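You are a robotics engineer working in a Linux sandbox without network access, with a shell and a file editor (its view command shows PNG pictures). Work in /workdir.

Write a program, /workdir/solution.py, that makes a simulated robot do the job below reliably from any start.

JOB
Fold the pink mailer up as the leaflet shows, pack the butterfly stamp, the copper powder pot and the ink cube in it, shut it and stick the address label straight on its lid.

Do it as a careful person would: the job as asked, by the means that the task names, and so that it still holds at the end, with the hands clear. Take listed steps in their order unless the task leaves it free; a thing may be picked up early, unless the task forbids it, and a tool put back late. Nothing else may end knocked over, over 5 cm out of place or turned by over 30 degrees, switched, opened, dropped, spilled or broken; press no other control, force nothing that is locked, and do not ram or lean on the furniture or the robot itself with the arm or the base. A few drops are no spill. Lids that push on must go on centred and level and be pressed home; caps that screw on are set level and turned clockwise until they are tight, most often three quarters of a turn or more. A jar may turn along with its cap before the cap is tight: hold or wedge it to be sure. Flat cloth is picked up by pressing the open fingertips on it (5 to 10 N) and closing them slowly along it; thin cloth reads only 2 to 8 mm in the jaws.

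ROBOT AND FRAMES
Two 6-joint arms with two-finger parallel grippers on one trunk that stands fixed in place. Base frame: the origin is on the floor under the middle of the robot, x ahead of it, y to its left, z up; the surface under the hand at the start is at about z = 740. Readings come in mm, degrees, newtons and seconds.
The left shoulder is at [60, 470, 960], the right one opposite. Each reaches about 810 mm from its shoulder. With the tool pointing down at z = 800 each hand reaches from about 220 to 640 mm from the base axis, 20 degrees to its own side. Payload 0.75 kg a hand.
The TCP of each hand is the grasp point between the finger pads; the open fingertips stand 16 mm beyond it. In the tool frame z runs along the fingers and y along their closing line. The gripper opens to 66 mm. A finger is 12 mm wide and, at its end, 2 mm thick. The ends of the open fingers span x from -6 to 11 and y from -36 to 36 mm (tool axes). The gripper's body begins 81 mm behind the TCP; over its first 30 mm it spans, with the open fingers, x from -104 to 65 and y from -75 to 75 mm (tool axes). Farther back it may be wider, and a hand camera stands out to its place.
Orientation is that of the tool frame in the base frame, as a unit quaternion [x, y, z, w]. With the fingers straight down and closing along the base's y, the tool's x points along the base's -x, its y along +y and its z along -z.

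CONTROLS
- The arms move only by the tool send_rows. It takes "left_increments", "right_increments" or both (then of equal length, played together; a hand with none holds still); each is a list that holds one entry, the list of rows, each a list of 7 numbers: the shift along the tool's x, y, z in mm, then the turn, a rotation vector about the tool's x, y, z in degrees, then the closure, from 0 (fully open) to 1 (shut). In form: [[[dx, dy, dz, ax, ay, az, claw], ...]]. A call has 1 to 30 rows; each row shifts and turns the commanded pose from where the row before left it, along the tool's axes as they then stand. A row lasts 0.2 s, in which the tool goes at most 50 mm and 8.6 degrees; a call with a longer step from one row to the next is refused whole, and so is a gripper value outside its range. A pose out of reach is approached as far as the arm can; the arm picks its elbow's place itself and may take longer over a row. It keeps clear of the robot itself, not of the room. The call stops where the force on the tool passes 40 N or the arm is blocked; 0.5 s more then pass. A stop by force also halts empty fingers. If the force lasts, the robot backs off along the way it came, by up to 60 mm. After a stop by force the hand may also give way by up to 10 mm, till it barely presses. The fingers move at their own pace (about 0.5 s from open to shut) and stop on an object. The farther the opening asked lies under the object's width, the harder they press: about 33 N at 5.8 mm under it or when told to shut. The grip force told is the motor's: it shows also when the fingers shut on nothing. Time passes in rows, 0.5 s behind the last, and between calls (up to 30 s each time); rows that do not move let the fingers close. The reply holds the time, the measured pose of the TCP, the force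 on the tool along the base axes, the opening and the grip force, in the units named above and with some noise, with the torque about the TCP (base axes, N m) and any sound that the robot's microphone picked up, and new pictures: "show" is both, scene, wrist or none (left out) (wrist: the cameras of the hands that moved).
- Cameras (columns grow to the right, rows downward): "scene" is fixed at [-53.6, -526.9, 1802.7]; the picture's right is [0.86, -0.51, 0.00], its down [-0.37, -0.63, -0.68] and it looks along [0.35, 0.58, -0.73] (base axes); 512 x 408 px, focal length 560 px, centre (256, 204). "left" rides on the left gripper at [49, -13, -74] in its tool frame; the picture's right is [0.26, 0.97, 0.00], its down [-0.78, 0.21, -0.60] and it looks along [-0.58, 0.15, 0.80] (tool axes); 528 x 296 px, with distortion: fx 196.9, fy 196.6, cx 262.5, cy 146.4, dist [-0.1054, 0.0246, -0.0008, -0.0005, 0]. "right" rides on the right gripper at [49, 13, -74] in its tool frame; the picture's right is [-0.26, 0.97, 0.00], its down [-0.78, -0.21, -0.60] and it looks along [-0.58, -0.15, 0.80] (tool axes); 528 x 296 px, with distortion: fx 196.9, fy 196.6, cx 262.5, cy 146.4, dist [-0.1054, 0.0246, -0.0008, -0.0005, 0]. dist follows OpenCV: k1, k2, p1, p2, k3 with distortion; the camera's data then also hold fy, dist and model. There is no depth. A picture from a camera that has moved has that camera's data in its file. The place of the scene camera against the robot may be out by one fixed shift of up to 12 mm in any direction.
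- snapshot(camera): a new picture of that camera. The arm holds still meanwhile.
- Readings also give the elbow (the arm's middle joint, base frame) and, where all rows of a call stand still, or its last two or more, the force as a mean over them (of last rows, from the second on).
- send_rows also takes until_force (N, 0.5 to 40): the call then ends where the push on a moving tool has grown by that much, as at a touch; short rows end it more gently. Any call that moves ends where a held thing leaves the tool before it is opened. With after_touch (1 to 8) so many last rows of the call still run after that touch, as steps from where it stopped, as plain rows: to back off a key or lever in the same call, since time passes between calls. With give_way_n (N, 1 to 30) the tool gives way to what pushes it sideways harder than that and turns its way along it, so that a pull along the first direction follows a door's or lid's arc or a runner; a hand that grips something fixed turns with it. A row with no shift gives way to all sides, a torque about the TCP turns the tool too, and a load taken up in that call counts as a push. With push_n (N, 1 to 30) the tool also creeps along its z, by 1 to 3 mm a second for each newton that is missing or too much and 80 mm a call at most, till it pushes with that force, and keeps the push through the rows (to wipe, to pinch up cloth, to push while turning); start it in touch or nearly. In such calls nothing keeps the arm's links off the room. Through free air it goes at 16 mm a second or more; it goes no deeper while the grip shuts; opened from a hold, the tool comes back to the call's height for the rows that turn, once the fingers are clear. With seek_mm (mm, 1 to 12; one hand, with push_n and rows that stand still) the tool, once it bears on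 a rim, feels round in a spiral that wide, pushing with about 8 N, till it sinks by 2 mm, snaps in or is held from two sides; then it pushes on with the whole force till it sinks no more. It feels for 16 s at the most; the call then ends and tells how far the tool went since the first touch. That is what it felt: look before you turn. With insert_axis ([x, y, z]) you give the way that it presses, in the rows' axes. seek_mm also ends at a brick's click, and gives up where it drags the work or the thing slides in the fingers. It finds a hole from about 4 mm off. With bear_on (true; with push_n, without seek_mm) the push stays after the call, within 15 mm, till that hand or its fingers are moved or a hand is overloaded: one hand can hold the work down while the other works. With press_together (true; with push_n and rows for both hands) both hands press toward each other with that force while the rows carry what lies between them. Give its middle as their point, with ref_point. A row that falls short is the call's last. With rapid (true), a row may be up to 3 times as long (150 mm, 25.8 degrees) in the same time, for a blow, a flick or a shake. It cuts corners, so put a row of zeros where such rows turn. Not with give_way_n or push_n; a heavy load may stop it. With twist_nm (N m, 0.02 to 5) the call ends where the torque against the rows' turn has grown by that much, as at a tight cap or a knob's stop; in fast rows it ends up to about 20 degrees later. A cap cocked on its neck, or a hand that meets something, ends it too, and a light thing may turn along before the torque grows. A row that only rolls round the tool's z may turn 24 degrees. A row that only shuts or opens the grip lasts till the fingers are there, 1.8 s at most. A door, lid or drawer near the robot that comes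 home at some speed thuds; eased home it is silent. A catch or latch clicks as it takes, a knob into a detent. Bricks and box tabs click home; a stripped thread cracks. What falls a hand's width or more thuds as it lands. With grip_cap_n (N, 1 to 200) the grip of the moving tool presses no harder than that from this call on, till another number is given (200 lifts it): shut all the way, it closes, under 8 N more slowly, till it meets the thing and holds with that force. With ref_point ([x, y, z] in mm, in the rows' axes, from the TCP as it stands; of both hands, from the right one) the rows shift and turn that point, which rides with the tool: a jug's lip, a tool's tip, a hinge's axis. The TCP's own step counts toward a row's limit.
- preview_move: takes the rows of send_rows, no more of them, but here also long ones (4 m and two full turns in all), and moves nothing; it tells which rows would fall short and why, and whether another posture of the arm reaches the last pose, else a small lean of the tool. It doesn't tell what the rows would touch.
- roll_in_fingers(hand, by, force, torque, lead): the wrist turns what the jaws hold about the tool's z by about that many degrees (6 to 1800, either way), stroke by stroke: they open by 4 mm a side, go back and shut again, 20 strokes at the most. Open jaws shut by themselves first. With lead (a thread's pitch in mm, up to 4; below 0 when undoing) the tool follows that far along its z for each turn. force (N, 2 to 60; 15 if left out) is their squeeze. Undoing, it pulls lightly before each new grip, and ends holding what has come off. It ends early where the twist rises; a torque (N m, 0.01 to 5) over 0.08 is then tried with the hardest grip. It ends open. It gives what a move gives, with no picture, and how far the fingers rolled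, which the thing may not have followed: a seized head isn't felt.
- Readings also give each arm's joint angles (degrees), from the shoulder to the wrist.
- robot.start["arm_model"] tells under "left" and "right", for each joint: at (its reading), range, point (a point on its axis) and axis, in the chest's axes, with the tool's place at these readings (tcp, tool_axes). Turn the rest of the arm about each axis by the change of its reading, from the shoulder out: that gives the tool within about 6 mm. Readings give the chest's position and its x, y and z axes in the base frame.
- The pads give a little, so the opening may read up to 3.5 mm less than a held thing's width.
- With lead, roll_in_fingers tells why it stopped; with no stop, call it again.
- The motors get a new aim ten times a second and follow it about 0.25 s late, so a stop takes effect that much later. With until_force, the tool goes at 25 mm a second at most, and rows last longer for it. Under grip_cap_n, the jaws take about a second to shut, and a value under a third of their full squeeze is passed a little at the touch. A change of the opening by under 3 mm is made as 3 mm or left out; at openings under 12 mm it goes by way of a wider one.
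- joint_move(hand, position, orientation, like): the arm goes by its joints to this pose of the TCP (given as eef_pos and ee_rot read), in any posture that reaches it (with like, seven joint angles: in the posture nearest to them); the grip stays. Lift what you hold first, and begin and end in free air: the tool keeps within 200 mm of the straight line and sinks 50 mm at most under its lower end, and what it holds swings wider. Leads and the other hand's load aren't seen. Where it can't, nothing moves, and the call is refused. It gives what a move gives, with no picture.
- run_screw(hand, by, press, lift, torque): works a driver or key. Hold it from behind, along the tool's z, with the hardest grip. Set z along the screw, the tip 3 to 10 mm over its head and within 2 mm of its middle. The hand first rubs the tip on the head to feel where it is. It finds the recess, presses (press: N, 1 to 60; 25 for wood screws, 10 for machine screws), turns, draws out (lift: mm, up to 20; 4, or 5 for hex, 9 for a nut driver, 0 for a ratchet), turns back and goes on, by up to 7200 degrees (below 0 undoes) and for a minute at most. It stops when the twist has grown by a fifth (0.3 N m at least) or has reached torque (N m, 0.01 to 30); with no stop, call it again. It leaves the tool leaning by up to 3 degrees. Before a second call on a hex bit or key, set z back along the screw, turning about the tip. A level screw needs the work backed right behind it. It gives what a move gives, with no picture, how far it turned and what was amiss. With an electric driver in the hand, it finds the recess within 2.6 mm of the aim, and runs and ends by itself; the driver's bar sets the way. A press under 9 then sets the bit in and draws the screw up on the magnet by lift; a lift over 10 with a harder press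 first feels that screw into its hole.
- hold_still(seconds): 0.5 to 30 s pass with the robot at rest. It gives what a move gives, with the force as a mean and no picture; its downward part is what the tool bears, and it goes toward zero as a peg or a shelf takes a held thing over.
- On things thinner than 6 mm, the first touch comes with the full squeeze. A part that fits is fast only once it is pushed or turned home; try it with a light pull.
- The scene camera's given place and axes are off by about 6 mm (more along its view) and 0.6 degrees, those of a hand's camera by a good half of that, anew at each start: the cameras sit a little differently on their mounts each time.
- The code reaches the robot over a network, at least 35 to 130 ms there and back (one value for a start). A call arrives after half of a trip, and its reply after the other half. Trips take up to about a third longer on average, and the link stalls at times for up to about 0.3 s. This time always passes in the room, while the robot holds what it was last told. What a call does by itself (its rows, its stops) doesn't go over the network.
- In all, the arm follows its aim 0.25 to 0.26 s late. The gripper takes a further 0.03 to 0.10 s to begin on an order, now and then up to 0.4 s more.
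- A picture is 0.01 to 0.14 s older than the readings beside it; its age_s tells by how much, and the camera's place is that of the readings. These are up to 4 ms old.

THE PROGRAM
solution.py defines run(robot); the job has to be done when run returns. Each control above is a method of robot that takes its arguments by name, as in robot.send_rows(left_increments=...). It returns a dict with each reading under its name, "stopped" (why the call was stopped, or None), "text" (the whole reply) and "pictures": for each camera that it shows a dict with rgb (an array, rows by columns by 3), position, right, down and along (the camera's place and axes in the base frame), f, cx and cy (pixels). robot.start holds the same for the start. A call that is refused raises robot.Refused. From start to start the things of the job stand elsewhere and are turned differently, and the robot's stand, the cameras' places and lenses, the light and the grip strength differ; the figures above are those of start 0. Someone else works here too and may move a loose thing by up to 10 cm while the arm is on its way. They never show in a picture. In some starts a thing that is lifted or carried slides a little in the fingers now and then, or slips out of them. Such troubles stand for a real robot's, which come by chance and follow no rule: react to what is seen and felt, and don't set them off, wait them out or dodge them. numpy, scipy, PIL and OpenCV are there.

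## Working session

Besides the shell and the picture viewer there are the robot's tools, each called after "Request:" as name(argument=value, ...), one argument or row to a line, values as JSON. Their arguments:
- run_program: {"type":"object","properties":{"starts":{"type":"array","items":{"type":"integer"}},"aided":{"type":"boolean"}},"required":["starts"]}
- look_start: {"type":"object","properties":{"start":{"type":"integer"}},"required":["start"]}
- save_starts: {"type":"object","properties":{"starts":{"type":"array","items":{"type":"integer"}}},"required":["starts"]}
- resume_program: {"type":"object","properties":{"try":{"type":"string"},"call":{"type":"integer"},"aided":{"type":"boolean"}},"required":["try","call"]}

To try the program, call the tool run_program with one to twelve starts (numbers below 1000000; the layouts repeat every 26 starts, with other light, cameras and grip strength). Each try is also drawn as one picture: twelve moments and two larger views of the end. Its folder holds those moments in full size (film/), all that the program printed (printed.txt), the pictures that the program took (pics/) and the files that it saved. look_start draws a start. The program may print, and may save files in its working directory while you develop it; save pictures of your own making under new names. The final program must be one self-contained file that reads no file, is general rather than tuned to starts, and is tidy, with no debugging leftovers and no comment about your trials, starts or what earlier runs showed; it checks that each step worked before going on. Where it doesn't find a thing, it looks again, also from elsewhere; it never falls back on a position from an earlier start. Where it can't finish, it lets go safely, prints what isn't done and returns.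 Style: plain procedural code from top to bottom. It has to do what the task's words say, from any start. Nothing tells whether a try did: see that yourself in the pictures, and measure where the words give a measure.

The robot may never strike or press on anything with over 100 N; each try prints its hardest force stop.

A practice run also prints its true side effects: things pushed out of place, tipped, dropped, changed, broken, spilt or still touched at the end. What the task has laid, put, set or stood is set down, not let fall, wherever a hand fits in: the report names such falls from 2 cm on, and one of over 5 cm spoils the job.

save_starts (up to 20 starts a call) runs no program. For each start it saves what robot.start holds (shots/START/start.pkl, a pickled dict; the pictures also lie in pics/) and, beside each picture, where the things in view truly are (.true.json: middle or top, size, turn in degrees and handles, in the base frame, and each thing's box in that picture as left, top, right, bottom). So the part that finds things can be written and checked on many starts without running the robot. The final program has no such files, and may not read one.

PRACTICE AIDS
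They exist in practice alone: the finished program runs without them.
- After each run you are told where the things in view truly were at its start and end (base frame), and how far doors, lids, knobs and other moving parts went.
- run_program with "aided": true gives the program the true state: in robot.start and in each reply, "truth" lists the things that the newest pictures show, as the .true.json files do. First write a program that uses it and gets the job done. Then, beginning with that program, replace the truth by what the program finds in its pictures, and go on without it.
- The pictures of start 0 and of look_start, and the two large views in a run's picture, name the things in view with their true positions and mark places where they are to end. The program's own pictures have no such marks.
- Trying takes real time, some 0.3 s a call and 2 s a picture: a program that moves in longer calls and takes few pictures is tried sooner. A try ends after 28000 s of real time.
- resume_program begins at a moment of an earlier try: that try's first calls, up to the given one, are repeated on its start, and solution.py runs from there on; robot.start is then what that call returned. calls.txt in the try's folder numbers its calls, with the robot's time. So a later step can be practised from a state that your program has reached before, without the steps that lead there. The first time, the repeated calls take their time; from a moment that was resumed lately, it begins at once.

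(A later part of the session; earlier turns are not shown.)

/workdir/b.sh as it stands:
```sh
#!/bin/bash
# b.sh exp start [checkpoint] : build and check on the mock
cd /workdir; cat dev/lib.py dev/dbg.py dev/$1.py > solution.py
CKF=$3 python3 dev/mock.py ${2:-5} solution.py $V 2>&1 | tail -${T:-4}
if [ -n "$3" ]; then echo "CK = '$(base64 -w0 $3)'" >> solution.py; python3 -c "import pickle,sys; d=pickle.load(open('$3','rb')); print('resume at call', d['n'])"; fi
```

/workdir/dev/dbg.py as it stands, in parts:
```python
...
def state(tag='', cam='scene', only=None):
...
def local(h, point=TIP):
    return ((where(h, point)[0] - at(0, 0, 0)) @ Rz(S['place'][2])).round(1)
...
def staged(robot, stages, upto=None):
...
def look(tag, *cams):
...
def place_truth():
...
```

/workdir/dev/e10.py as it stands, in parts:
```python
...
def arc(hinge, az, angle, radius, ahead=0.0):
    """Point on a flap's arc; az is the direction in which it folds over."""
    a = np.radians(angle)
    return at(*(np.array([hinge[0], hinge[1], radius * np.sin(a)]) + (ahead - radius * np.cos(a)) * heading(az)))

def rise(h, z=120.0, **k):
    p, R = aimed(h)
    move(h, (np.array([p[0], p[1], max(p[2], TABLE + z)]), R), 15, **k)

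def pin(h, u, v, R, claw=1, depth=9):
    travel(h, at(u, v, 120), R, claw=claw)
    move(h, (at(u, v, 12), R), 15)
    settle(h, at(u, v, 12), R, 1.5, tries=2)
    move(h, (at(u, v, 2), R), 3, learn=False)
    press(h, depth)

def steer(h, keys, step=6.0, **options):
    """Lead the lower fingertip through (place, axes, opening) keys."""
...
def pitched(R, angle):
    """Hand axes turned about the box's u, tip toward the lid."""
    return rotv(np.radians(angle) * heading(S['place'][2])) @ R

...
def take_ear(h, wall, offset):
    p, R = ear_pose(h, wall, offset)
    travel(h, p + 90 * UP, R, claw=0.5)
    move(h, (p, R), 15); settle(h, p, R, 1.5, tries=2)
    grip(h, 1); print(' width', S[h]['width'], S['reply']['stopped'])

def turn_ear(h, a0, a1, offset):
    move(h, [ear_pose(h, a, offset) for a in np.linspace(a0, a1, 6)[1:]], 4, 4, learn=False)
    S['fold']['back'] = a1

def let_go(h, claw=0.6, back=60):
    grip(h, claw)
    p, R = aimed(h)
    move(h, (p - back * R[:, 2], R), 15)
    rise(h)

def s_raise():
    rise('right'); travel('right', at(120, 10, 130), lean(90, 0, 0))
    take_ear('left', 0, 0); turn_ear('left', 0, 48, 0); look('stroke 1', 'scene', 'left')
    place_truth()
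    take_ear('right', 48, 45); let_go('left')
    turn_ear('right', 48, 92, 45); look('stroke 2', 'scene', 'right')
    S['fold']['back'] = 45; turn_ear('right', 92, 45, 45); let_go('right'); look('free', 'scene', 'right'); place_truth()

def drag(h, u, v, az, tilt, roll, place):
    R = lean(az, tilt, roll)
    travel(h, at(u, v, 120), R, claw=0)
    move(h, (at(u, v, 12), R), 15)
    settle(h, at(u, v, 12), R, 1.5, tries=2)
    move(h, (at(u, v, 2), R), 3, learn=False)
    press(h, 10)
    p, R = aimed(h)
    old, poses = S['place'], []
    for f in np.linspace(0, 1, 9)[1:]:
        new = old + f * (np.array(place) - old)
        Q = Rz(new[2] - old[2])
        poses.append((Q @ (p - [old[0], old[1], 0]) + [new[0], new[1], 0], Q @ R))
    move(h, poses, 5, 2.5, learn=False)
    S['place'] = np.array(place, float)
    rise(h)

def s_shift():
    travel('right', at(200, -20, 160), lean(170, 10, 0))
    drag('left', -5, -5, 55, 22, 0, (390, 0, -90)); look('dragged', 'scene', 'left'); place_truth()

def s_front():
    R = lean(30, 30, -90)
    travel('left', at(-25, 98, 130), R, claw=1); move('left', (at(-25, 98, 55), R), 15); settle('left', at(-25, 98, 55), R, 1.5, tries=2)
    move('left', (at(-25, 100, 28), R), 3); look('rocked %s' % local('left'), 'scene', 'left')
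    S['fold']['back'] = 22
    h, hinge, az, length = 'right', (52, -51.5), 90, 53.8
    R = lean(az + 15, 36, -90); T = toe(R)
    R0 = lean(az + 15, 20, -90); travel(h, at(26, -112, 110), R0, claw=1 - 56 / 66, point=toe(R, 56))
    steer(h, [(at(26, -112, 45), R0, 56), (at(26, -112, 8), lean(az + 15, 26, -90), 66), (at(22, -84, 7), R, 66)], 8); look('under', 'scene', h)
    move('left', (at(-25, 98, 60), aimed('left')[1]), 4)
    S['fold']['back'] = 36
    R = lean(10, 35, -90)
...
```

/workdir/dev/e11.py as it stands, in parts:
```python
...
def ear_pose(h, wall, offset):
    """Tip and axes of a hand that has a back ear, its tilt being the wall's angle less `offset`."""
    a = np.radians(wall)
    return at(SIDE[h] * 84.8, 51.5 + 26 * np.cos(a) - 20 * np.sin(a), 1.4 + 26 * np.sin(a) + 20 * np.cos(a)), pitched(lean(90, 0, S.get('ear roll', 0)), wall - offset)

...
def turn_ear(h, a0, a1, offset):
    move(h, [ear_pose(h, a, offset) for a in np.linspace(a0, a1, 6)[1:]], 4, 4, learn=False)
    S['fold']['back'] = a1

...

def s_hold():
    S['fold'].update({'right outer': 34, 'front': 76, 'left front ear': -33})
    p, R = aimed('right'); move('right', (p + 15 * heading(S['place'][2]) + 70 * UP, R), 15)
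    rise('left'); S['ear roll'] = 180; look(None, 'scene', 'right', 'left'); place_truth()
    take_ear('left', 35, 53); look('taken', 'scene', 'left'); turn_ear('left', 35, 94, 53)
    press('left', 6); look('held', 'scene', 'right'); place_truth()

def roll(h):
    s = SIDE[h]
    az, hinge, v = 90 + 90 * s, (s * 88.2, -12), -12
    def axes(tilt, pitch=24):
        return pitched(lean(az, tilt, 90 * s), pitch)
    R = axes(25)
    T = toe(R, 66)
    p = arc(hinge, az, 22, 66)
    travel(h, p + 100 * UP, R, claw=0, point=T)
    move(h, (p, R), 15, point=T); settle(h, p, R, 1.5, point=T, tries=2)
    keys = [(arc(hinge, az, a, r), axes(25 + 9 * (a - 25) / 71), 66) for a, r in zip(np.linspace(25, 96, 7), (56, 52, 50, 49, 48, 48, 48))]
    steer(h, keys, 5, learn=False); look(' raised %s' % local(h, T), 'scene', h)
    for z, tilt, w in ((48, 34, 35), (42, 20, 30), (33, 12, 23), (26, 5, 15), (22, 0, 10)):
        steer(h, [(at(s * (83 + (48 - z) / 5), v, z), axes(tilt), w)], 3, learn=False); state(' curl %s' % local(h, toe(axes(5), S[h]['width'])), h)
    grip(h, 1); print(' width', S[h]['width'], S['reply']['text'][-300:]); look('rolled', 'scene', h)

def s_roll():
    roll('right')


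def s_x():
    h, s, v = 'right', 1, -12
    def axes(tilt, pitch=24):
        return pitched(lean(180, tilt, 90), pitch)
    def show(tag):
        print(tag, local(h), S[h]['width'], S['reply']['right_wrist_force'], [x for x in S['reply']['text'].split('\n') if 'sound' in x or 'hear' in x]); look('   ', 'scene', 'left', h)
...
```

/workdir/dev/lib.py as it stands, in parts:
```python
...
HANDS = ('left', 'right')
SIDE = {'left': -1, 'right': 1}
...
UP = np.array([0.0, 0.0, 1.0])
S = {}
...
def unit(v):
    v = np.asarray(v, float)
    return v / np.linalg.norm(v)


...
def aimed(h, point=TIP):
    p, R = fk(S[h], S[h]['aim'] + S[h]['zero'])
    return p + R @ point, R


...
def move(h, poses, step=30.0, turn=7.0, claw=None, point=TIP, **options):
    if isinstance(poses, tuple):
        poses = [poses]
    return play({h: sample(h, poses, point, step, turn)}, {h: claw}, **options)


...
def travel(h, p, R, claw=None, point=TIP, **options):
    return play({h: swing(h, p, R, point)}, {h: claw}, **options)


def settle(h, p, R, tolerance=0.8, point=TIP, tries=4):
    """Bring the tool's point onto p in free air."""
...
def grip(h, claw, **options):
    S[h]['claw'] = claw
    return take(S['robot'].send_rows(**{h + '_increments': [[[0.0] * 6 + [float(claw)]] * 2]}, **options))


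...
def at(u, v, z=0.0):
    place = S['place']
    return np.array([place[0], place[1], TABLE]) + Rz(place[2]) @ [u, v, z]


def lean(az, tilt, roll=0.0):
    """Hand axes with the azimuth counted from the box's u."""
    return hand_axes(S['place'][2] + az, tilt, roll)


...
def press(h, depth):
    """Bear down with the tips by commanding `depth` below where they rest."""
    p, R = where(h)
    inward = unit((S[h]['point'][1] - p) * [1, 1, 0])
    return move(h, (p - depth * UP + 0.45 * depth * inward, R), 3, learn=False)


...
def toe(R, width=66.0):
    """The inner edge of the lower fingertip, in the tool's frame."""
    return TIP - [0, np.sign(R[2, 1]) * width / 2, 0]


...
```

```bash
cd /workdir
python3 - <<'E'
s=open('dev/e10.py').read()
s=s[:s.index('def s_raise')]+s[s.index('def drag'):s.index('def s_shift')]
s+='''
def s_raise():
    rise('right'); travel('right', at(120, 10, 130), lean(90, 0, 0))
    take_ear('left', 0, 0); turn_ear('left', 0, 48, 0); look('stroke 1', 'scene', 'left')
    place_truth()
    take_ear('right', 48, 45); let_go('left')
    turn_ear('right', 48, 94, 45); look('stroke 2', 'scene', 'right')
    turn_ear('right', 94, 56, 45); let_go('right'); S['fold']['back'] = 48; look('free', 'scene', 'right'); place_truth()

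def s_front():
    travel('right', at(100, -80, 160), lean(120, 15, -90))
    R = lean(20, 25, 90)
    spot = np.array([-25, 51.5 + 75 * np.cos(np.radians(48)), 75 * np.sin(np.radians(48))])
    travel('left', at(*spot + [0, 0, 70]), R, claw=1); move('left', (at(*spot + [0, 0, 14]), R), 15); settle('left', at(*spot + [0, 0, 14]), R, 1.5, tries=2)
    move('left', (at(*spot + [0, 10, -10]), R), 3); look('rocked %s' % local('left'), 'scene', 'left')
    S['fold']['back'] = 33
    h, az = 'right', 90
    R = lean(az + 15, 36, -90)
    R0 = lean(az + 15, 20, -90); travel(h, at(26, -112, 110), R0, claw=1 - 56 / 66, point=toe(R, 56))
    steer(h, [(at(26, -112, 45), R0, 56), (at(26, -112, 8), lean(az + 15, 26, -90), 66), (at(22, -84, 7), R, 66)], 8); look('under', 'scene', h)
    move('left', (at(*spot + [0, 0, 25]), aimed('left')[1]), 4)
    S['fold']['back'] = 45
    R = lean(0, 35, 90)
    move('left', [(at(-10, 20, 70), R), (at(-5, 0, 30), R)], 15); move('left', (at(-5, 0, 2), R), 3, learn=False); press('left', 20); look('pinned %s' % local('left'), 'scene', h)
    hinge = (22, -51.5)
    keys = [(arc(hinge, az, a, min(42, 34 + a / 8), 0) + 2 * UP, lean(az + 15 + a / 4, 38 - a / 8, -90), 66 - a / 3) for a in np.linspace(20, 80, 5)]
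    steer(h, keys, learn=False); state('fold %s' % local(h, toe(R, S[h]['width'])), h)
    steer(h, [(arc(hinge, az, a, r), keys[-1][1], 40) for a, r in ((60, 46), (42, 56), (42, 70))], 8, learn=False)
    S['fold']['front'] = 42
    rise(h, 110); look('front', 'scene', 'right'); place_truth()

def sideways(h, tilt=30, pitch=0):
    return pitched(lean(90 + 90 * SIDE[h], tilt, 90 * SIDE[h]), pitch)

def s_front2():
    h, hinge, az = 'right', (14, -51.5), 90
    R = sideways(h)
    travel(h, at(14, -108, 110), R, claw=1)
    rise('left', 25); pin_R = lean(0, 28, 90)
    move('left', (at(-8, 33, 14), pin_R), 10); move('left', (at(-8, 33, 2), pin_R), 3, learn=False); press('left', 22); look('pinned', 'scene', 'right'); place_truth()
    move(h, (at(14, -108, 20), R), 15)
    move(h, [(arc(hinge, az, a, 54, -7) - 14 * UP, R) for a in (42, 55, 70, 85)] + [(arc(hinge, az, a, 44, -4) + 2 * UP, R) for a in np.linspace(100, 140, 4)], 5, learn=False); state('fold %s' % local(h), h)
    move(h, [(arc(hinge, az, a, 44, -4) + 2 * UP, R) for a in np.linspace(155, 180, 3)], 5, learn=False); state('fold %s %s' % (local(h), local('left')), h)
    p, R = aimed(h)
    move(h, (p - 14 * UP + 6 * unit((S[h]['point'][1] - p) * [1, 1, 0]), R), 3, learn=False); state('fold %s %s' % (local(h), S['reply']['right_wrist_force']), h)
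    move(h, [(arc(hinge, az, a, 44 + (180 - a) / 4), R) for a in np.linspace(165, 90, 6)], 8, learn=False)
    S['fold']['front'] = 88; rise(h, 90); look('front', 'scene', 'right'); place_truth()

def front_ear(h):
    s = SIDE[h]
    def key(a, z=16):
        return at(s * (84.8 + 33 * np.cos(np.radians(a))), -51.5 + 33 * np.sin(np.radians(a)), z), sideways(h, np.interp(a, (20, 80), (8, 24)), np.interp(a, (0, 90, 150), (18, 0, -12)))
    R = sideways(h, 24, -12)
    travel(h, at(s * 50, -30, 100), R, claw=1)
    move(h, [(at(s * 50, -30, 44), R), (at(s * 50, -55, 44), R)], 6); state(' leaned', h)
    R = key(0)[1]
    move(h, [(at(s * 55, -45, 80), sideways(h, 20)), (at(s * 108, -106, 80), R), (at(s * 108, -106, 16), R)], 15)
    move(h, [key(a) for a in range(-40, 36, 15)], 5, learn=False); state(' sweep', h)
    move(h, [key(a) for a in np.linspace(50, 162, 8)], 5, learn=False); state(' sweep %s' % local(h), h)
    S['fold'][h + ' front ear'] = 85
    move(h, [key(135, 20), key(110, 45), key(90, 80)], 8, learn=False)

def s_ears():
    front_ear('right'); look('ear', 'scene', 'right'); place_truth()
    travel('right', at(150, 0, 140), sideways('right', 28))
    rise('left'); travel('left', at(-120, -30, 130), sideways('left', 24))
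    look(None, 'scene', 'right', 'left'); place_truth()
    pin('right', 8, 20, lean(180, 28, -90), depth=18); look(None, 'scene', 'left'); place_truth()
    front_ear('left'); look('ear', 'scene', 'left'); place_truth()

def prelift(h):
    s = SIDE[h]
    az, hinge = 90 + 90 * s, (s * 88.2, -5)
    R = sideways(h, 15)
    T = toe(R, 66)
    p = arc(hinge, az, 0, 70)
    travel(h, p + 110 * UP, R, claw=0, point=T)
    move(h, (p + 10 * UP, R), 15, point=T); settle(h, p + 10 * UP, R, 1.5, point=T, tries=2)
    move(h, [(p + UP, R), (arc(hinge, az, 0, 61, 6) + UP, R)], 2, learn=False, point=T)
    move(h, [(arc(hinge, az, a, 61 - a / 8, 6), R) for a in range(5, 71, 5)], 3, learn=False, point=T); state(' lift %s' % local(h, T), h)
    move(h, [(arc(hinge, az, 55, 58), R), (arc(hinge, az, 30, 72), R), (arc(hinge, az, 30, 72) + 80 * UP, R)], 6, learn=False, point=T)
    S['fold'][h + ' outer'] = 34

def bump(h):
    s = SIDE[h]
    R = sideways(h, 24, 15)
    travel(h, at(s * 45, -80, 100), R, claw=1)
    move(h, [(at(s * 45, -80, 44), R)], 15); move(h, [(at(s * 45, -54, 44), R)], 3, learn=False); state(' bumped', h)
    move(h, [(at(s * 45, -72, 48), R), (at(s * 50, -72, 100), R)], 10); state(' free', h)

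def s_prelift():
    prelift('left'); bump('left'); look('ready', 'scene', 'left'); place_truth()

def run(robot):
    staged(robot, [s_known, s_right, s_left, s_raise, s_front, s_front2, s_ears, s_prelift])
'''
open('dev/e13.py','w').write(s)
E
T=40 ./b.sh e13 5
```

```text
CLOSE 16 right {'feeder': -10} ['move', 'fold_over', 'flaps', 's_right']
CLOSE 17 right {'feeder': -10} ['move', 'fold_over', 'flaps', 's_right']
CLOSE 18 right {'feeder': 5} ['move', 'fold_over', 'flaps', 's_right']
CLOSE 19 right {'feeder': -9} ['move', 'fold_over', 'flaps', 's_right']
CLOSE 20 right {'feeder': -8} ['steer', 'fold_over', 'flaps', 's_right']
CLOSE 51 left {'left back ear': -4} ['grip', 'take_ear', 's_raise']
CLOSE 55 right {'right back ear': 2} ['grip', 'take_ear', 's_raise']
CLOSE 60 right {'lid': -17, 'tuck': -20, 'right wing': -16} ['move', 'turn_ear', 's_raise']
CLOSE 68 left {'lid': 1, 'left wing': -2} ['move', 's_front']
CLOSE 70 right {'platform': 3} ['steer', 's_front']
calls 71 pics 18 t 204
Traceback (most recent call last):
  File "/workdir/dev/mock.py", line 69, in <module>
    try: G['run'](rb)
         ~~~~~~~~^^^^
  File "solution.py", line 845, in run
    staged(robot, [s_known, s_right, s_left, s_raise, s_front, s_front2, s_ears, s_prelift])
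    ~~~~~~^^^^^^^^^^^^^^^^^^^^^^^^^^^^^^^^^^^^^^^^^^^^^^^^^^^^^^^^^^^^^^^^^^^^^^^^^^^^^^^^^^
  File "solution.py", line 612, in staged
    f()
    ~^^
  File "solution.py", line 774, in s_front
    move('left', [(at(-10, 20, 70), R), (at(-5, 0, 30), R)], 15); move('left', (at(-5, 0, 2), R), 3, learn=False); press('left', 20); look('pinned %s' % local('left'), 'scene', h)
    ~~~~^^^^^^^^^^^^^^^^^^^^^^^^^^^^^^^^^^^^^^^^^^^^^^^^^^^^^^^^
  File "solution.py", line 235, in move
    return play({h: sample(h, poses, point, step, turn)}, {h: claw}, **options)
                    ~~~~~~^^^^^^^^^^^^^^^^^^^^^^^^^^^^^
  File "solution.py", line 153, in sample
    raise Failed('the %s hand cannot reach %s %s' % (h, np.round(ps[i]), np.degrees(q).round()))
sol.Failed: the left hand cannot reach [389.  20. 770.] [  45.   40.   92.   51.   31. -175.]
```

```bash
cd /workdir && python3 - <<'E'
s=open('dev/e13.py').read()
s=s.replace("R = lean(20, 25, 90)","R = sideways('left', 25, 25)").replace("R = lean(0, 35, 90)","R = sideways('left', 33)").replace("pin_R = lean(0, 28, 90)","pin_R = sideways('left', 28, 9)").replace("lean(180, 28, -90), depth=18","sideways('right', 28, 9), depth=18")
s=s.replace("move('left', [(at(-10, 20, 70), R), (at(-5, 0, 30), R)], 15)","move('left', [(at(-10, 20, 80), sideways('left', 30, 15)), (at(-5, 0, 30), R)], 15)")
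open('dev/e13.py','w').write(s)
E
T=40 ./b.sh e13 5 | tail -n +10
```

```text
CLOSE 73 left {'left inner': -1} ['move', 'press', 's_front']
CLOSE 78 left {'left inner': 1} ['move', 'rise', 's_front2']
CLOSE 84 right {'other': 6} ['move', 's_front2']
CLOSE 85 right {'other': 10, 'right inner': -1} ['move', 's_front2']
CLOSE 86 right {'other': 9} ['move', 's_front2']
CLOSE 90 right {'platform': 11} ['move', 'front_ear', 's_ears']
CLOSE 91 right {'right front ear': -2, 'right inner': -3} ['move', 'front_ear', 's_ears']
CLOSE 92 right {'right inner': -3} ['move', 'front_ear', 's_ears']
CLOSE 93 right {'right front ear': -3} ['move', 'front_ear', 's_ears']
CLOSE 103 left {'platform': 8} ['move', 'front_ear', 's_ears']
CLOSE 104 left {'left front ear': -3, 'left inner': -3} ['move', 'front_ear', 's_ears']
CLOSE 105 left {'front': 0, 'left front ear': 0, 'left inner': -3} ['move', 'front_ear', 's_ears']
CLOSE 106 left {'left front ear': -9} ['move', 'front_ear', 's_ears']
CLOSE 110 left {'left inner': 3} ['move', 'prelift', 's_prelift']
calls 115 pics 50 t 327
```

Request:
run_program(
  starts=[5],
  aided=true,
)

```text
start 5: the program crashed; ended at 279 s after 133 calls; force stops 1, the hardest at 40 N; side effects: kit box front is still touched; kit box right front ear is still touched; picture: runs/037_start5/film.png
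truly, at the start (base frame, mm): pink mailer middle [389.0, 17.0, 741.0], turned -90.0 degrees; butterfly stamp middle [602.0, 315.0, 752.0], turned -46.0 degrees; pink mailer inside top [393.0, 17.0, 743.0], turned -90.0 degrees; copper powder pot middle [434.0, 269.0, 758.0], turned 44.0 degrees; ink cube middle [339.0, 267.0, 750.0], turned 86.0 degrees; address label middle [443.0, -284.0, 815.0], turned -119.0 degrees; pink mailer left inner wall middle [388.0, 190.0, 741.0], turned to 0.0 degrees (shut 90.0, open 0.0); pink mailer left wall top middle [388.0, 161.0, 741.0], turned to -0.0 degrees (shut 90.0, open 0.0); pink mailer left outer wall middle [388.0, 132.0, 741.0], turned to -0.0 degrees (shut 90.0, open 0.0); pink mailer left back ear middle [465.0, 124.0, 741.0], turned to 0.0 degrees (shut 90.0, open 0.0); pink mailer left front ear middle [312.0, 123.0, 741.0], turned to -0.0 degrees (shut 90.0, open 0.0); pink mailer front wall middle [311.0, 16.0, 741.0], turned to 0.0 degrees (shut 90.0, open 0.0); pink mailer right front ear middle [313.0, -91.0, 741.0], turned to -0.0 degrees (shut 90.0, open 0.0); pink mailer left lid wing middle [543.0, 114.0, 741.0], turned to 0.0 degrees (shut 90.0, open 0.0); pink mailer right outer wall middle [390.0, -98.0, 741.0], turned to -0.0 degrees (shut 90.0, open 0.0); pink mailer right wall top middle [390.0, -128.0, 741.0], turned to -0.0 degrees (shut 90.0, open 0.0)
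truly, at the end (base frame, mm): pink mailer middle [435.0, 37.0, 742.0], turned -74.0 degrees; butterfly stamp middle [602.0, 315.0, 752.0], turned -46.0 degrees; copper powder pot middle [437.0, 276.0, 758.0], turned 45.0 degrees; ink cube middle [339.0, 267.0, 750.0], turned 86.0 degrees; address label middle [443.0, -284.0, 815.0], turned -119.0 degrees; pink mailer back wall middle [505.0, 57.0, 757.0], turned to 36.8 degrees (shut 90.0, open 0.0); pink mailer right outer wall middle [466.0, -73.0, 742.0], turned to 0.0 degrees (shut 90.0, open 0.0); pink mailer front wall middle [389.0, 24.0, 767.0], turned to 98.2 degrees (shut 90.0, open 0.0); pink mailer left back ear middle [468.0, 135.0, 774.0], turned to 90.4 degrees (shut 90.0, open 0.0); pink mailer right inner wall middle [474.0, -103.0, 768.0], turned to 84.8 degrees (shut 90.0, open 0.0); pink mailer right back ear middle [514.0, -29.0, 774.0], turned to 89.2 degrees (shut 90.0, open 0.0); pink mailer left outer wall middle [404.0, 148.0, 742.0], turned to 1.0 degrees (shut 90.0, open 0.0); pink mailer lid middle [564.0, 73.0, 803.0], turned to -0.2 degrees (shut 90.0, open 0.0); pink mailer left front ear middle [349.0, 120.0, 768.0], turned to -34.7 degrees (shut 90.0, open 0.0); pink mailer left inner wall middle [396.0, 177.0, 769.0], turned to 85.3 degrees (shut 90.0, open 0.0); pink mailer left wall top middle [396.0, 177.0, 743.0], turned to 9.9 degrees (shut 90.0, open 0.0)
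truly, parts that move: pink mailer left inner wall turns from 90 (shut) to 0 (open) degrees: 0 at the start, 0 to 154.7 on the way, 85.3 at the end; pink mailer left wall top turns from 90 (shut) to 0 (open) degrees: -0 at the start, -0 to 25.8 on the way, 9.9 at the end; pink mailer left outer wall turns from 90 (shut) to 0 (open) degrees: -0 at the start, -0.1 to 1.8 on the way, 1 at the end; pink mailer left back ear turns from 90 (shut) to 0 (open) degrees: 0 at the start, 0 to 172 on the way, 90.4 at the end; pink mailer left front ear turns from 90 (shut) to 0 (open) degrees: -0 at the start, -71.5 to 0.2 on the way, -34.7 at the end; pink mailer front wall turns from 90 (shut) to 0 (open) degrees: 0 at the start, 0 to 159.1 on the way, 98.2 at the end; pink mailer right front ear turns from 90 (shut) to 0 (open) degrees: -0 at the start, -71.5 to 21.5 on the way, 5.2 at the end; pink mailer left lid wing turns from 90 (shut) to 0 (open) degrees: 0 at the start, 0 to 0.1 on the way, 0 at the end
6  5.6  8.5] [404.0, 21.0, 745.0] y-87.0 t4 F=14 B=38 Lbe=90 Rfe=1 Lout=1 Rbe=89 Rout=1 Ltop=10
[228s] fold [ 22.8 -67.2  34.1] [407.0, 22.0, 744.0] y-86.0 t3 F=62 B=37 Lbe=90 Rfe=1 Lout=1 Rbe=89 Rout=1 Ltop=10
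[232s] front [407.0, 22.0, 741.0] y-86.0 t0 B=37 F=29 Lbe=90 Lout=1 Rbe=89 Ltop=10 Lin=85
== s_front done, call 108
[246s] pinned [404.0, 25.0, 741.0] y-86.0 t0 B=37 Lbe=90 Rbe=89 F=29 Rfe=1 Ltop=10
[253s] fold [ 10.1 -26.2  32.5] [409.0, 27.0, 741.0] y-87.0 t0 F=133 B=37 Lbe=90 Rbe=89 Rin=85
[255s] fold [ -1.5 -18.2  24.6] [-6.1 40.5  6. ] [410.0, 27.0, 741.0] y-87.0 t0 F=148 B=37 Lbe=90 Rfe=-30 Rbe=89 Lfe=-30
[258s] fold [ -1.2 -14.7  17.9] [-2.5, 6.4, 19.9] [410.0, 27.0, 741.0] y-87.0 t0 F=159 B=37 Lbe=90 Rfe=-72 Rbe=89 Lfe=-72 Rin=85
[262s] front [410.0, 27.0, 741.0] y-87.0 t0 B=37 F=88 Lbe=90 Rbe=89 Rfe=-35 Lfe=-35 Ltop=10
== s_front2 done, call 126
[268s]  leaned [410.0, 27.0, 741.0] y-87.0 t0 B=37 Rfe=-35 F=79 Lbe=90 Rbe=89 Rin=85 Rtop=10
[276s]  sweep [413.0, 28.0, 742.0] y-85.0 t1 Rfe=22 B=37 Rout=-2 Rin=85 Rtop=10 Lbe=90 F=102 Rbe=89
STOP stopped in row 11 (right hand): the force on the tool passed its limit at 40 N (the readings are from after the stop); the commanded pose is now the measured one
Traceback (most recent call last):
  File "solution.py", line 845, in run
    staged(robot, [s_known, s_right, s_left, s_raise, s_front, s_front2, s_ears, s_prelift])
    ~~~~~~^^^^^^^^^^^^^^^^^^^^^^^^^^^^^^^^^^^^^^^^^^^^^^^^^^^^^^^^^^^^^^^^^^^^^^^^^^^^^^^^^^
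  File "solution.py", line 612, in staged
    f()
    ~^^
  File "solution.py", line 814, in s_ears
    front_ear('right'); look('ear', 'scene', 'right'); place_truth()
    ~~~~~~~~~^^^^^^^^^
  File "solution.py", line 809, in front_ear
    move(h, [key(a) for a in np.linspace(50, 162, 8)], 5, learn=False); state(' sweep %s' % local(h), h)
    ~~~~^^^^^^^^^^^^^^^^^^^^^^^^^^^^^^^^^^^^^^^^^^^^^^^^^^^^^^^^^^^^^^
  File "solution.py", line 235, in move
    return play({h: sample(h, poses, point, step, turn)}, {h: claw}, **options)
  File "solution.py", line 217, in play
    raise Failed(reply['stopped'])
<run_path>.Failed: stopped in row 11 (right hand): the force on the tool passed its limit at 40 N (the readings are from after the stop); the commanded pose is now the measured one
```

```bash
cd /workdir && sed -n 14,32p runs/037_start5/printed.txt | cut -c1-200; python3 - <<'E'
s=open('dev/e13.py').read()
s=s.replace("""    R = sideways(h, 24, -12)
    travel(h, at(s * 50, -30, 100), R, claw=1)
    move(h, [(at(s * 50, -30, 44), R), (at(s * 50, -55, 44), R)], 6); state(' leaned', h)
    R = key(0)[1]
    move(h, [(at(s * 55, -45, 80), sideways(h, 20)), (at(s * 108, -106, 80), R), (at(s * 108, -106, 16), R)], 15)
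""","""    o = HANDS[s < 0]
    R = key(0)[1]
    travel(h, at(s * 110, -106, 100), R, claw=1)
    pin(o, 0, -29, sideways(o, 28), depth=16); look(None, 'scene', h); place_truth(); shift(o, (385, 0))
    move(o, (aimed(o)[0], sideways(o, 28, 18)), 3, 3, learn=False); look(' propped %s' % local(o), 'scene', h); place_truth()
    move(h, [(at(s * 108, -106, 70), R), (at(s * 108, -96, 16), R)], 15)
""").replace("np.interp(a, (0, 90, 150), (18, 0, -12))","np.interp(a, (20, 90, 150), (22, 0, -12))")
s=s.replace("def front_ear(h):","""def shift(h, xy):
    p, R = aimed(h)
    move(h, (p + [xy[0] - S['place'][0], xy[1] - S['place'][1], 0], R), 4, learn=False)
    S['place'][:2] = xy

def front_ear(h):""")
s=s.replace("""    front_ear('right'); look('ear', 'scene', 'right'); place_truth()
    travel('right', at(150, 0, 140), sideways('right', 28))
    rise('left'); travel('left', at(-120, -30, 130), sideways('left', 24))
    look(None, 'scene', 'right', 'left'); place_truth()
    pin('right', 8, 20, lean(180, 28, -90), depth=18); look(None, 'scene', 'left'); place_truth()
""","XX").replace("""    travel('right', at(150, 0, 140), sideways('right', 28))
    rise('left'); travel('left', at(-120, -30, 130), sideways('left', 24))
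    look(None, 'scene', 'right', 'left'); place_truth()
    pin('right', 8, 20, sideways('right', 28, 9), depth=18); look(None, 'scene', 'left'); place_truth()
""","""    move('left', (aimed('left')[0], sideways('left', 28, 0)), 3, 4, learn=False); rise('left'); look(None, 'scene', 'right', 'left'); place_truth()
""").replace("def s_ears():\n","def s_ears():\n    rise('left', 90)\n").replace("    prelift('left'); bump('left')","    move('right', (aimed('right')[0], sideways('right', 28, 0)), 3, 4, learn=False)\n    prelift('left'); bump('left')")
open('dev/e13.py','w').write(s)
E
T=40 ./b.sh e13 5 runs/037_start5/ck_s_front2.pkl
```

```text
 touch [-197.8   27.     2.6]
 over [-107.3   24.9    8.1]
[152s] side [394.0, 20.0, 741.0] y-90.0 t0 Rbe=91 Rin=85 Lin=86 Ltop=10 Lbe=92 Lout=1 Rtop=10
== s_left done, call 60
 width 2.0 None
[168s] stroke 1 [392.0, 21.0, 745.0] y-89.0 t4 Lbe=90 Lin=85 Ltop=10 B=44 Rbe=91 Rin=85
 width 2.0 None
[184s] stroke 2 [390.0, 24.0, 750.0] y-87.0 t6 Rbe=92 Rin=85 B=88 Lbe=90 Rfe=1 Rtop=10
[193s] free [407.0, 22.0, 774.0] y-89.0 t39 Rin=85 Rfe=1 F=1 Lin=85 Rbe=89 Rtop=10 Ltop=10 Lbe=90 B=39
== s_raise done, call 85
[207s] rocked [-24.9 111.8  44.8] [407.0, 22.0, 774.0] y-89.0 t39 B=39 Lbe=90 Rfe=1 Rbe=89 F=1 Lin=85
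[214s] under [402.0, 23.0, 753.0] y-88.0 t13 F=1 B=38 Lbe=90 Rfe=1
[225s] pinned [-2.6  5.6  8.5] [404.0, 21.0, 745.0] y-87.0 t4 F=14 B=38 Lbe=90 Rfe=1 Lout=1 Rbe=89 Rout=1 Ltop=10
[228s] fold [ 22.8 -67.2  34.1] [407.0, 22.0, 744.0] y-86.0 t3 F=62 B=37 Lbe=90 Rfe=1 Lout=1 Rbe=89 Rout=1 Ltop=10
[232s] front [407.0, 22.0, 741.0] y-86.0 t0 B=37 F=29 Lbe=90 Lout=1 Rbe=89 Ltop=10 Lin=85
== s_front done, call 108
[246s] pinned [404.0, 25.0, 741.0] y-86.0 t0 B=37 Lbe=90 Rbe=89 F=29 Rfe=1 Ltop=10
[253s] fold [ 10.1 -26.2  32.5] [409.0, 27.0, 741.0] y-87.0 t0 F=133 B=37 Lbe=90 Rbe=89 Rin=85
[255s] fold [ -1.5 -18.2  24.6] [-6.1 40.5  6. ] [410.0, 27.0, 741.0] y-87.0 t0 F=148 B=37 Lbe=90 Rfe=-30 Rbe=89 Lfe=-30
CLOSE 4 left {'front': 3} ['move', 'pin', 'front_ear', 's_ears']
CLOSE 6 left {'front': -1} ['move', 'press', 'pin', 'front_ear', 's_ears']
CLOSE 7 left {'front': -15, 'left front ear': 1} ['move', 'shift', 'front_ear', 's_ears']
CLOSE 8 left {'front': -15, 'left front ear': -3} ['move', 'front_ear', 's_ears']
CLOSE 10 right {'right front ear': -3, 'right inner': -3} ['move', 'front_ear', 's_ears']
CLOSE 11 right {'right front ear': 0, 'right inner': -4} ['move', 'front_ear', 's_ears']
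CLOSE 12 right {'right front ear': -3} ['move', 'front_ear', 's_ears']
CLOSE 13 left {'front': -15, 'left front ear': -1} ['move', 's_ears']
CLOSE 14 left {'front': 1} ['move', 'rise', 's_ears']
CLOSE 21 right {'front': -16} ['move', 'front_ear', 's_ears']
CLOSE 22 left {'platform': 5} ['move', 'front_ear', 's_ears']
CLOSE 23 left {'platform': 8, 'left front ear': -3, 'left inner': -2} ['move', 'front_ear', 's_ears']
CLOSE 24 left {'front': -2, 'left front ear': -3, 'left inner': -2} ['move', 'front_ear', 's_ears']
CLOSE 25 left {'left front ear': -9} ['move', 'front_ear', 's_ears']
CLOSE 26 right {'front': -14} ['move', 's_prelift']
CLOSE 30 left {'left inner': 3} ['move', 'prelift', 's_prelift']
calls 35 pics 24 t 355
resume at call 126
```

Request:
resume_program(
  try="037_start5",
  call=126,
  aided=true,
)

```text
start 5: the program ran to its end; ended at 365 s after 61 calls; force stops 0; side effects: kit box is still touched; picture: runs/038_start5/film.png
truly, at the start (base frame, mm): pink mailer middle [389.0, 17.0, 741.0], turned -90.0 degrees; butterfly stamp middle [602.0, 315.0, 752.0], turned -46.0 degrees; pink mailer inside top [393.0, 17.0, 743.0], turned -90.0 degrees; copper powder pot middle [434.0, 269.0, 758.0], turned 44.0 degrees; ink cube middle [339.0, 267.0, 750.0], turned 86.0 degrees; address label middle [443.0, -284.0, 815.0], turned -119.0 degrees; pink mailer left inner wall middle [388.0, 190.0, 741.0], turned to 0.0 degrees (shut 90.0, open 0.0); pink mailer left wall top middle [388.0, 161.0, 741.0], turned to -0.0 degrees (shut 90.0, open 0.0); pink mailer left outer wall middle [388.0, 132.0, 741.0], turned to -0.0 degrees (shut 90.0, open 0.0); pink mailer left back ear middle [465.0, 124.0, 741.0], turned to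 0.0 degrees (shut 90.0, open 0.0); pink mailer left front ear middle [312.0, 123.0, 741.0], turned to -0.0 degrees (shut 90.0, open 0.0); pink mailer front wall middle [311.0, 16.0, 741.0], turned to 0.0 degrees (shut 90.0, open 0.0); pink mailer right front ear middle [313.0, -91.0, 741.0], turned to -0.0 degrees (shut 90.0, open 0.0); pink mailer left lid wing middle [543.0, 114.0, 741.0], turned to 0.0 degrees (shut 90.0, open 0.0); pink mailer right outer wall middle [390.0, -98.0, 741.0], turned to -0.0 degrees (shut 90.0, open 0.0); pink mailer right wall top middle [390.0, -128.0, 741.0], turned to -0.0 degrees (shut 90.0, open 0.0)
truly, at the end (base frame, mm): pink mailer middle [377.0, -51.0, 742.0], turned -134.0 degrees; butterfly stamp middle [602.0, 315.0, 752.0], turned -46.0 degrees; pink mailer inside top [380.0, -54.0, 743.0], turned -134.0 degrees; copper powder pot middle [437.0, 276.0, 758.0], turned 45.0 degrees; ink cube middle [339.0, 267.0, 750.0], turned 86.0 degrees; address label middle [443.0, -284.0, 818.0], turned -119.0 degrees; pink mailer front wall middle [334.0, -9.0, 766.0], turned to 69.6 degrees (shut 90.0, open 0.0); pink mailer left front ear middle [410.0, 66.0, 766.0], turned to 4.3 degrees (shut 90.0, open 0.0); pink mailer left outer wall middle [457.0, 31.0, 742.0], turned to 0.0 degrees (shut 90.0, open 0.0); pink mailer right front ear middle [282.0, -90.0, 772.0], turned to 66.2 degrees (shut 90.0, open 0.0); pink mailer back wall middle [429.0, -103.0, 756.0], turned to 34.1 degrees (shut 90.0, open 0.0); pink mailer left back ear middle [479.0, -33.0, 774.0], turned to 90.4 degrees (shut 90.0, open 0.0); pink mailer left wall top middle [478.0, 52.0, 742.0], turned to 6.5 degrees (shut 90.0, open 0.0); pink mailer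 right outer wall middle [296.0, -133.0, 741.0], turned to -0.0 degrees (shut 90.0, open 0.0); pink mailer left inner wall middle [485.0, 60.0, 767.0], turned to 67.4 degrees (shut 90.0, open 0.0); pink mailer right back ear middle [360.0, -154.0, 774.0], turned to 89.2 degrees (shut 90.0, open 0.0)
truly, parts that move: pink mailer left inner wall turns from 90 (shut) to 0 (open) degrees: 0 at the start, 0 to 154.7 on the way, 67.4 at the end; pink mailer left wall top turns from 90 (shut) to 0 (open) degrees: -0 at the start, -0 to 25.8 on the way, 6.5 at the end; pink mailer left outer wall turns from 90 (shut) to 0 (open) degrees: -0 at the start, -0.1 to 2.2 on the way, 0 at the end; pink mailer left back ear turns from 90 (shut) to 0 (open) degrees: 0 at the start, 0 to 172 on the way, 90.4 at the end; pink mailer left front ear turns from 90 (shut) to 0 (open) degrees: -0 at the start, -71.5 to 4.4 on the way, 4.3 at the end; pink mailer front wall turns from 90 (shut) to 0 (open) degrees: 0 at the start, 0 to 159.1 on the way, 69.6 at the end; pink mailer right front ear turns from 90 (shut) to 0 (open) degrees: -0 at the start, -71.5 to 165.3 on the way, 66.2 at the end; pink mailer left lid wing turns from 90 (shut) to 0 (open) degrees: 0 at the start, 0 to 0.1 on the way, 0 at the end
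[283s]  propped [  3.  -18.1   6.6] [389.0, 6.0, 742.0] y-85.0 t0 F=74 B=36 Rfe=-28 Lfe=-22 Lbe=90 Rbe=89 Rin=85 Lin=85
[290s]  sweep [388.0, 7.0, 741.0] y-86.0 t0 Rfe=65 F=74 Rin=85 Rtop=10 Rbe=89 B=36 Lbe=90 Lin=85
[294s]  sweep [ 54.4 -41.3  14.7] [388.0, 7.0, 741.0] y-86.0 t0 Rfe=165 F=74 Rin=85 Rtop=10 Rbe=89 B=36 Lbe=90 Lin=85
[297s] ear [388.0, 7.0, 741.0] y-86.0 t0 F=74 Rfe=85 Rin=85 Rbe=89 B=36 Rtop=10 Lbe=90 Lin=85
[317s]  propped [ -1.8 -28.    7.6] [385.0, 6.0, 743.0] y-86.0 t1 F=66 Rfe=87 Lfe=-28 B=36 Rout=1 Rbe=89 Lbe=90 Rin=85 Rtop=10
[323s]  sweep [398.0, -14.0, 742.0] y-104.0 t0 F=64 Rfe=99 Lin=85 Ltop=10 B=35 Rout=1 Rbe=89 Lbe=90
[327s]  sweep [-54.8 -40.6  13. ] [377.0, -47.0, 741.0] y-128.0 t0 F=72 Rfe=85 B=34 Lin=85 Ltop=10 Lbe=90 Rbe=89 Rtop=10
[330s] ear [377.0, -47.0, 742.0] y-128.0 t0 F=72 Lfe=4 Rfe=85 B=34 Lin=85 Lbe=90 Ltop=10 Rbe=89
== s_ears done, call 172
[348s]  lift [-110.6   -4.4   45.3] [377.0, -44.0, 742.0] y-128.0 t0 F=69 Lin=122 Lbe=90 Lout=2 Lfe=4 Ltop=13 Rfe=60 B=34
[362s]  bumped [377.0, -52.0, 742.0] y-134.0 t0 F=74 Lfe=4 Rfe=66 B=34 Lbe=90 Lin=67 Ltop=6 Rbe=89
[365s]  free [377.0, -51.0, 742.0] y-134.0 t0 F=70 Lfe=4 Rfe=66 B=34 Lbe=90 Ltop=6 Lin=67 Rbe=89
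[365s] ready [377.0, -51.0, 742.0] y-134.0 t0 F=70 Lfe=4 Rfe=66 B=34 Lbe=90 Ltop=6 Lin=67 Rbe=89
== s_prelift done, call 187
```

```bash
cd /workdir
python3 - <<'E'
s=open('dev/e13.py').read()
s=s.replace("sideways(o, 28, 18)), 3, 3","sideways(o, 28, 5)), 3, 3")
s=s.replace("""    move('left', (aimed('left')[0], sideways('left', 28, 0)), 3, 4, learn=False); rise('left')""","""    rise('left')""")
s=s.replace("    move('right', (aimed('right')[0], sideways('right', 28, 0)), 3, 4, learn=False)\n","    rise('right', 14); move('right', (at(5, 10, 12), sideways('right', 28)), 8); move('right', (at(5, 10, 2), sideways('right', 28)), 3, learn=False); press('right', 16); look(None, 'scene', 'left'); place_truth()\n")
s=s.replace("""    move(h, [ear_pose(h, a, offset) for a in np.linspace(a0, a1, 6)[1:]], 4, 4, learn=False)""","""    move(h, [(p - 8 * UP, R) for p, R in [ear_pose(h, a, offset) for a in np.linspace(a0, a1, 6)[1:]]], 4, 4, learn=False)""")
s=s[:s.index('def run(robot)')]
s+='''
def s_hold():
    rise('right'); S['ear roll'] = 180; look(None, 'scene', 'right', 'left'); place_truth()
    take_ear('right', 36, 50); look('taken', 'scene', 'right'); turn_ear('right', 36, 94, 50)
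    look('held', 'scene', 'left'); place_truth()

def roll(h):
    s = SIDE[h]
    az, hinge, v = 90 + 90 * s, (s * 88.2, -10), -10
    def axes(tilt):
        return sideways(h, tilt, 24)
    R = axes(25)
    T = toe(R, 66)
    p = arc(hinge, az, 22, 66)
    travel(h, p + 100 * UP, R, claw=0, point=T)
    move(h, (p, R), 15, point=T); settle(h, p, R, 1.5, point=T, tries=2)
    keys = [(arc(hinge, az, a, r), axes(25 + 9 * (a - 25) / 71), 66) for a, r in zip(np.linspace(25, 96, 7), (56, 52, 50, 49, 48, 48, 48))]
    steer(h, keys, 5, learn=False); look(' raised %s' % local(h, T), 'scene', h)
    for z, tilt, w in ((48, 34, 35), (42, 20, 30), (33, 12, 23), (22, 5, 15), (14, 0, 11)):
        steer(h, [(at(s * (83 + (48 - z) / 5), v, z), axes(tilt), w)], 3, learn=False); state(' curl %s' % local(h, toe(axes(5), S[h]['width'])), h)
    grip(h, 1, grip_cap_n=12); state(' width %s' % S[h]['width'], h)
    move(h, (at(s * 86, v, 4), axes(0)), 3, learn=False); state(' push %s' % local(h), h)
    grip(h, 1, grip_cap_n=200); print([x for x in S['reply']['text'].split('\\n') if x.split(':')[0] not in S['reply']]); look('rolled', 'scene', h)
    grip(h, 0.5); look('opened', 'scene', h)

def s_roll():
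    roll('left')

def run(robot):
    staged(robot, [s_known, s_right, s_left, s_raise, s_front, s_front2, s_ears, s_prelift, s_hold, s_roll])
'''
open('dev/e13.py','w').write(s)
E
T=60 ./b.sh e13 5 runs/037_start5/ck_s_front2.pkl | grep -v "inner': -\|'front': "
```

```text
CLOSE 12 right {'right front ear': -3} ['move', 'front_ear', 's_ears']
CLOSE 21 left {'platform': 5} ['move', 'front_ear', 's_ears']
CLOSE 24 left {'left front ear': -9} ['move', 'front_ear', 's_ears']
CLOSE 32 left {'left inner': 3} ['move', 'prelift', 's_prelift']
CLOSE 41 right {'right wing': 1} ['move', 'take_ear', 's_hold']
CLOSE 42 right {'right back ear': 2, 'right wing': 1} ['grip', 'take_ear', 's_hold']
calls 55 pics 46 t 395
resume at call 126
```

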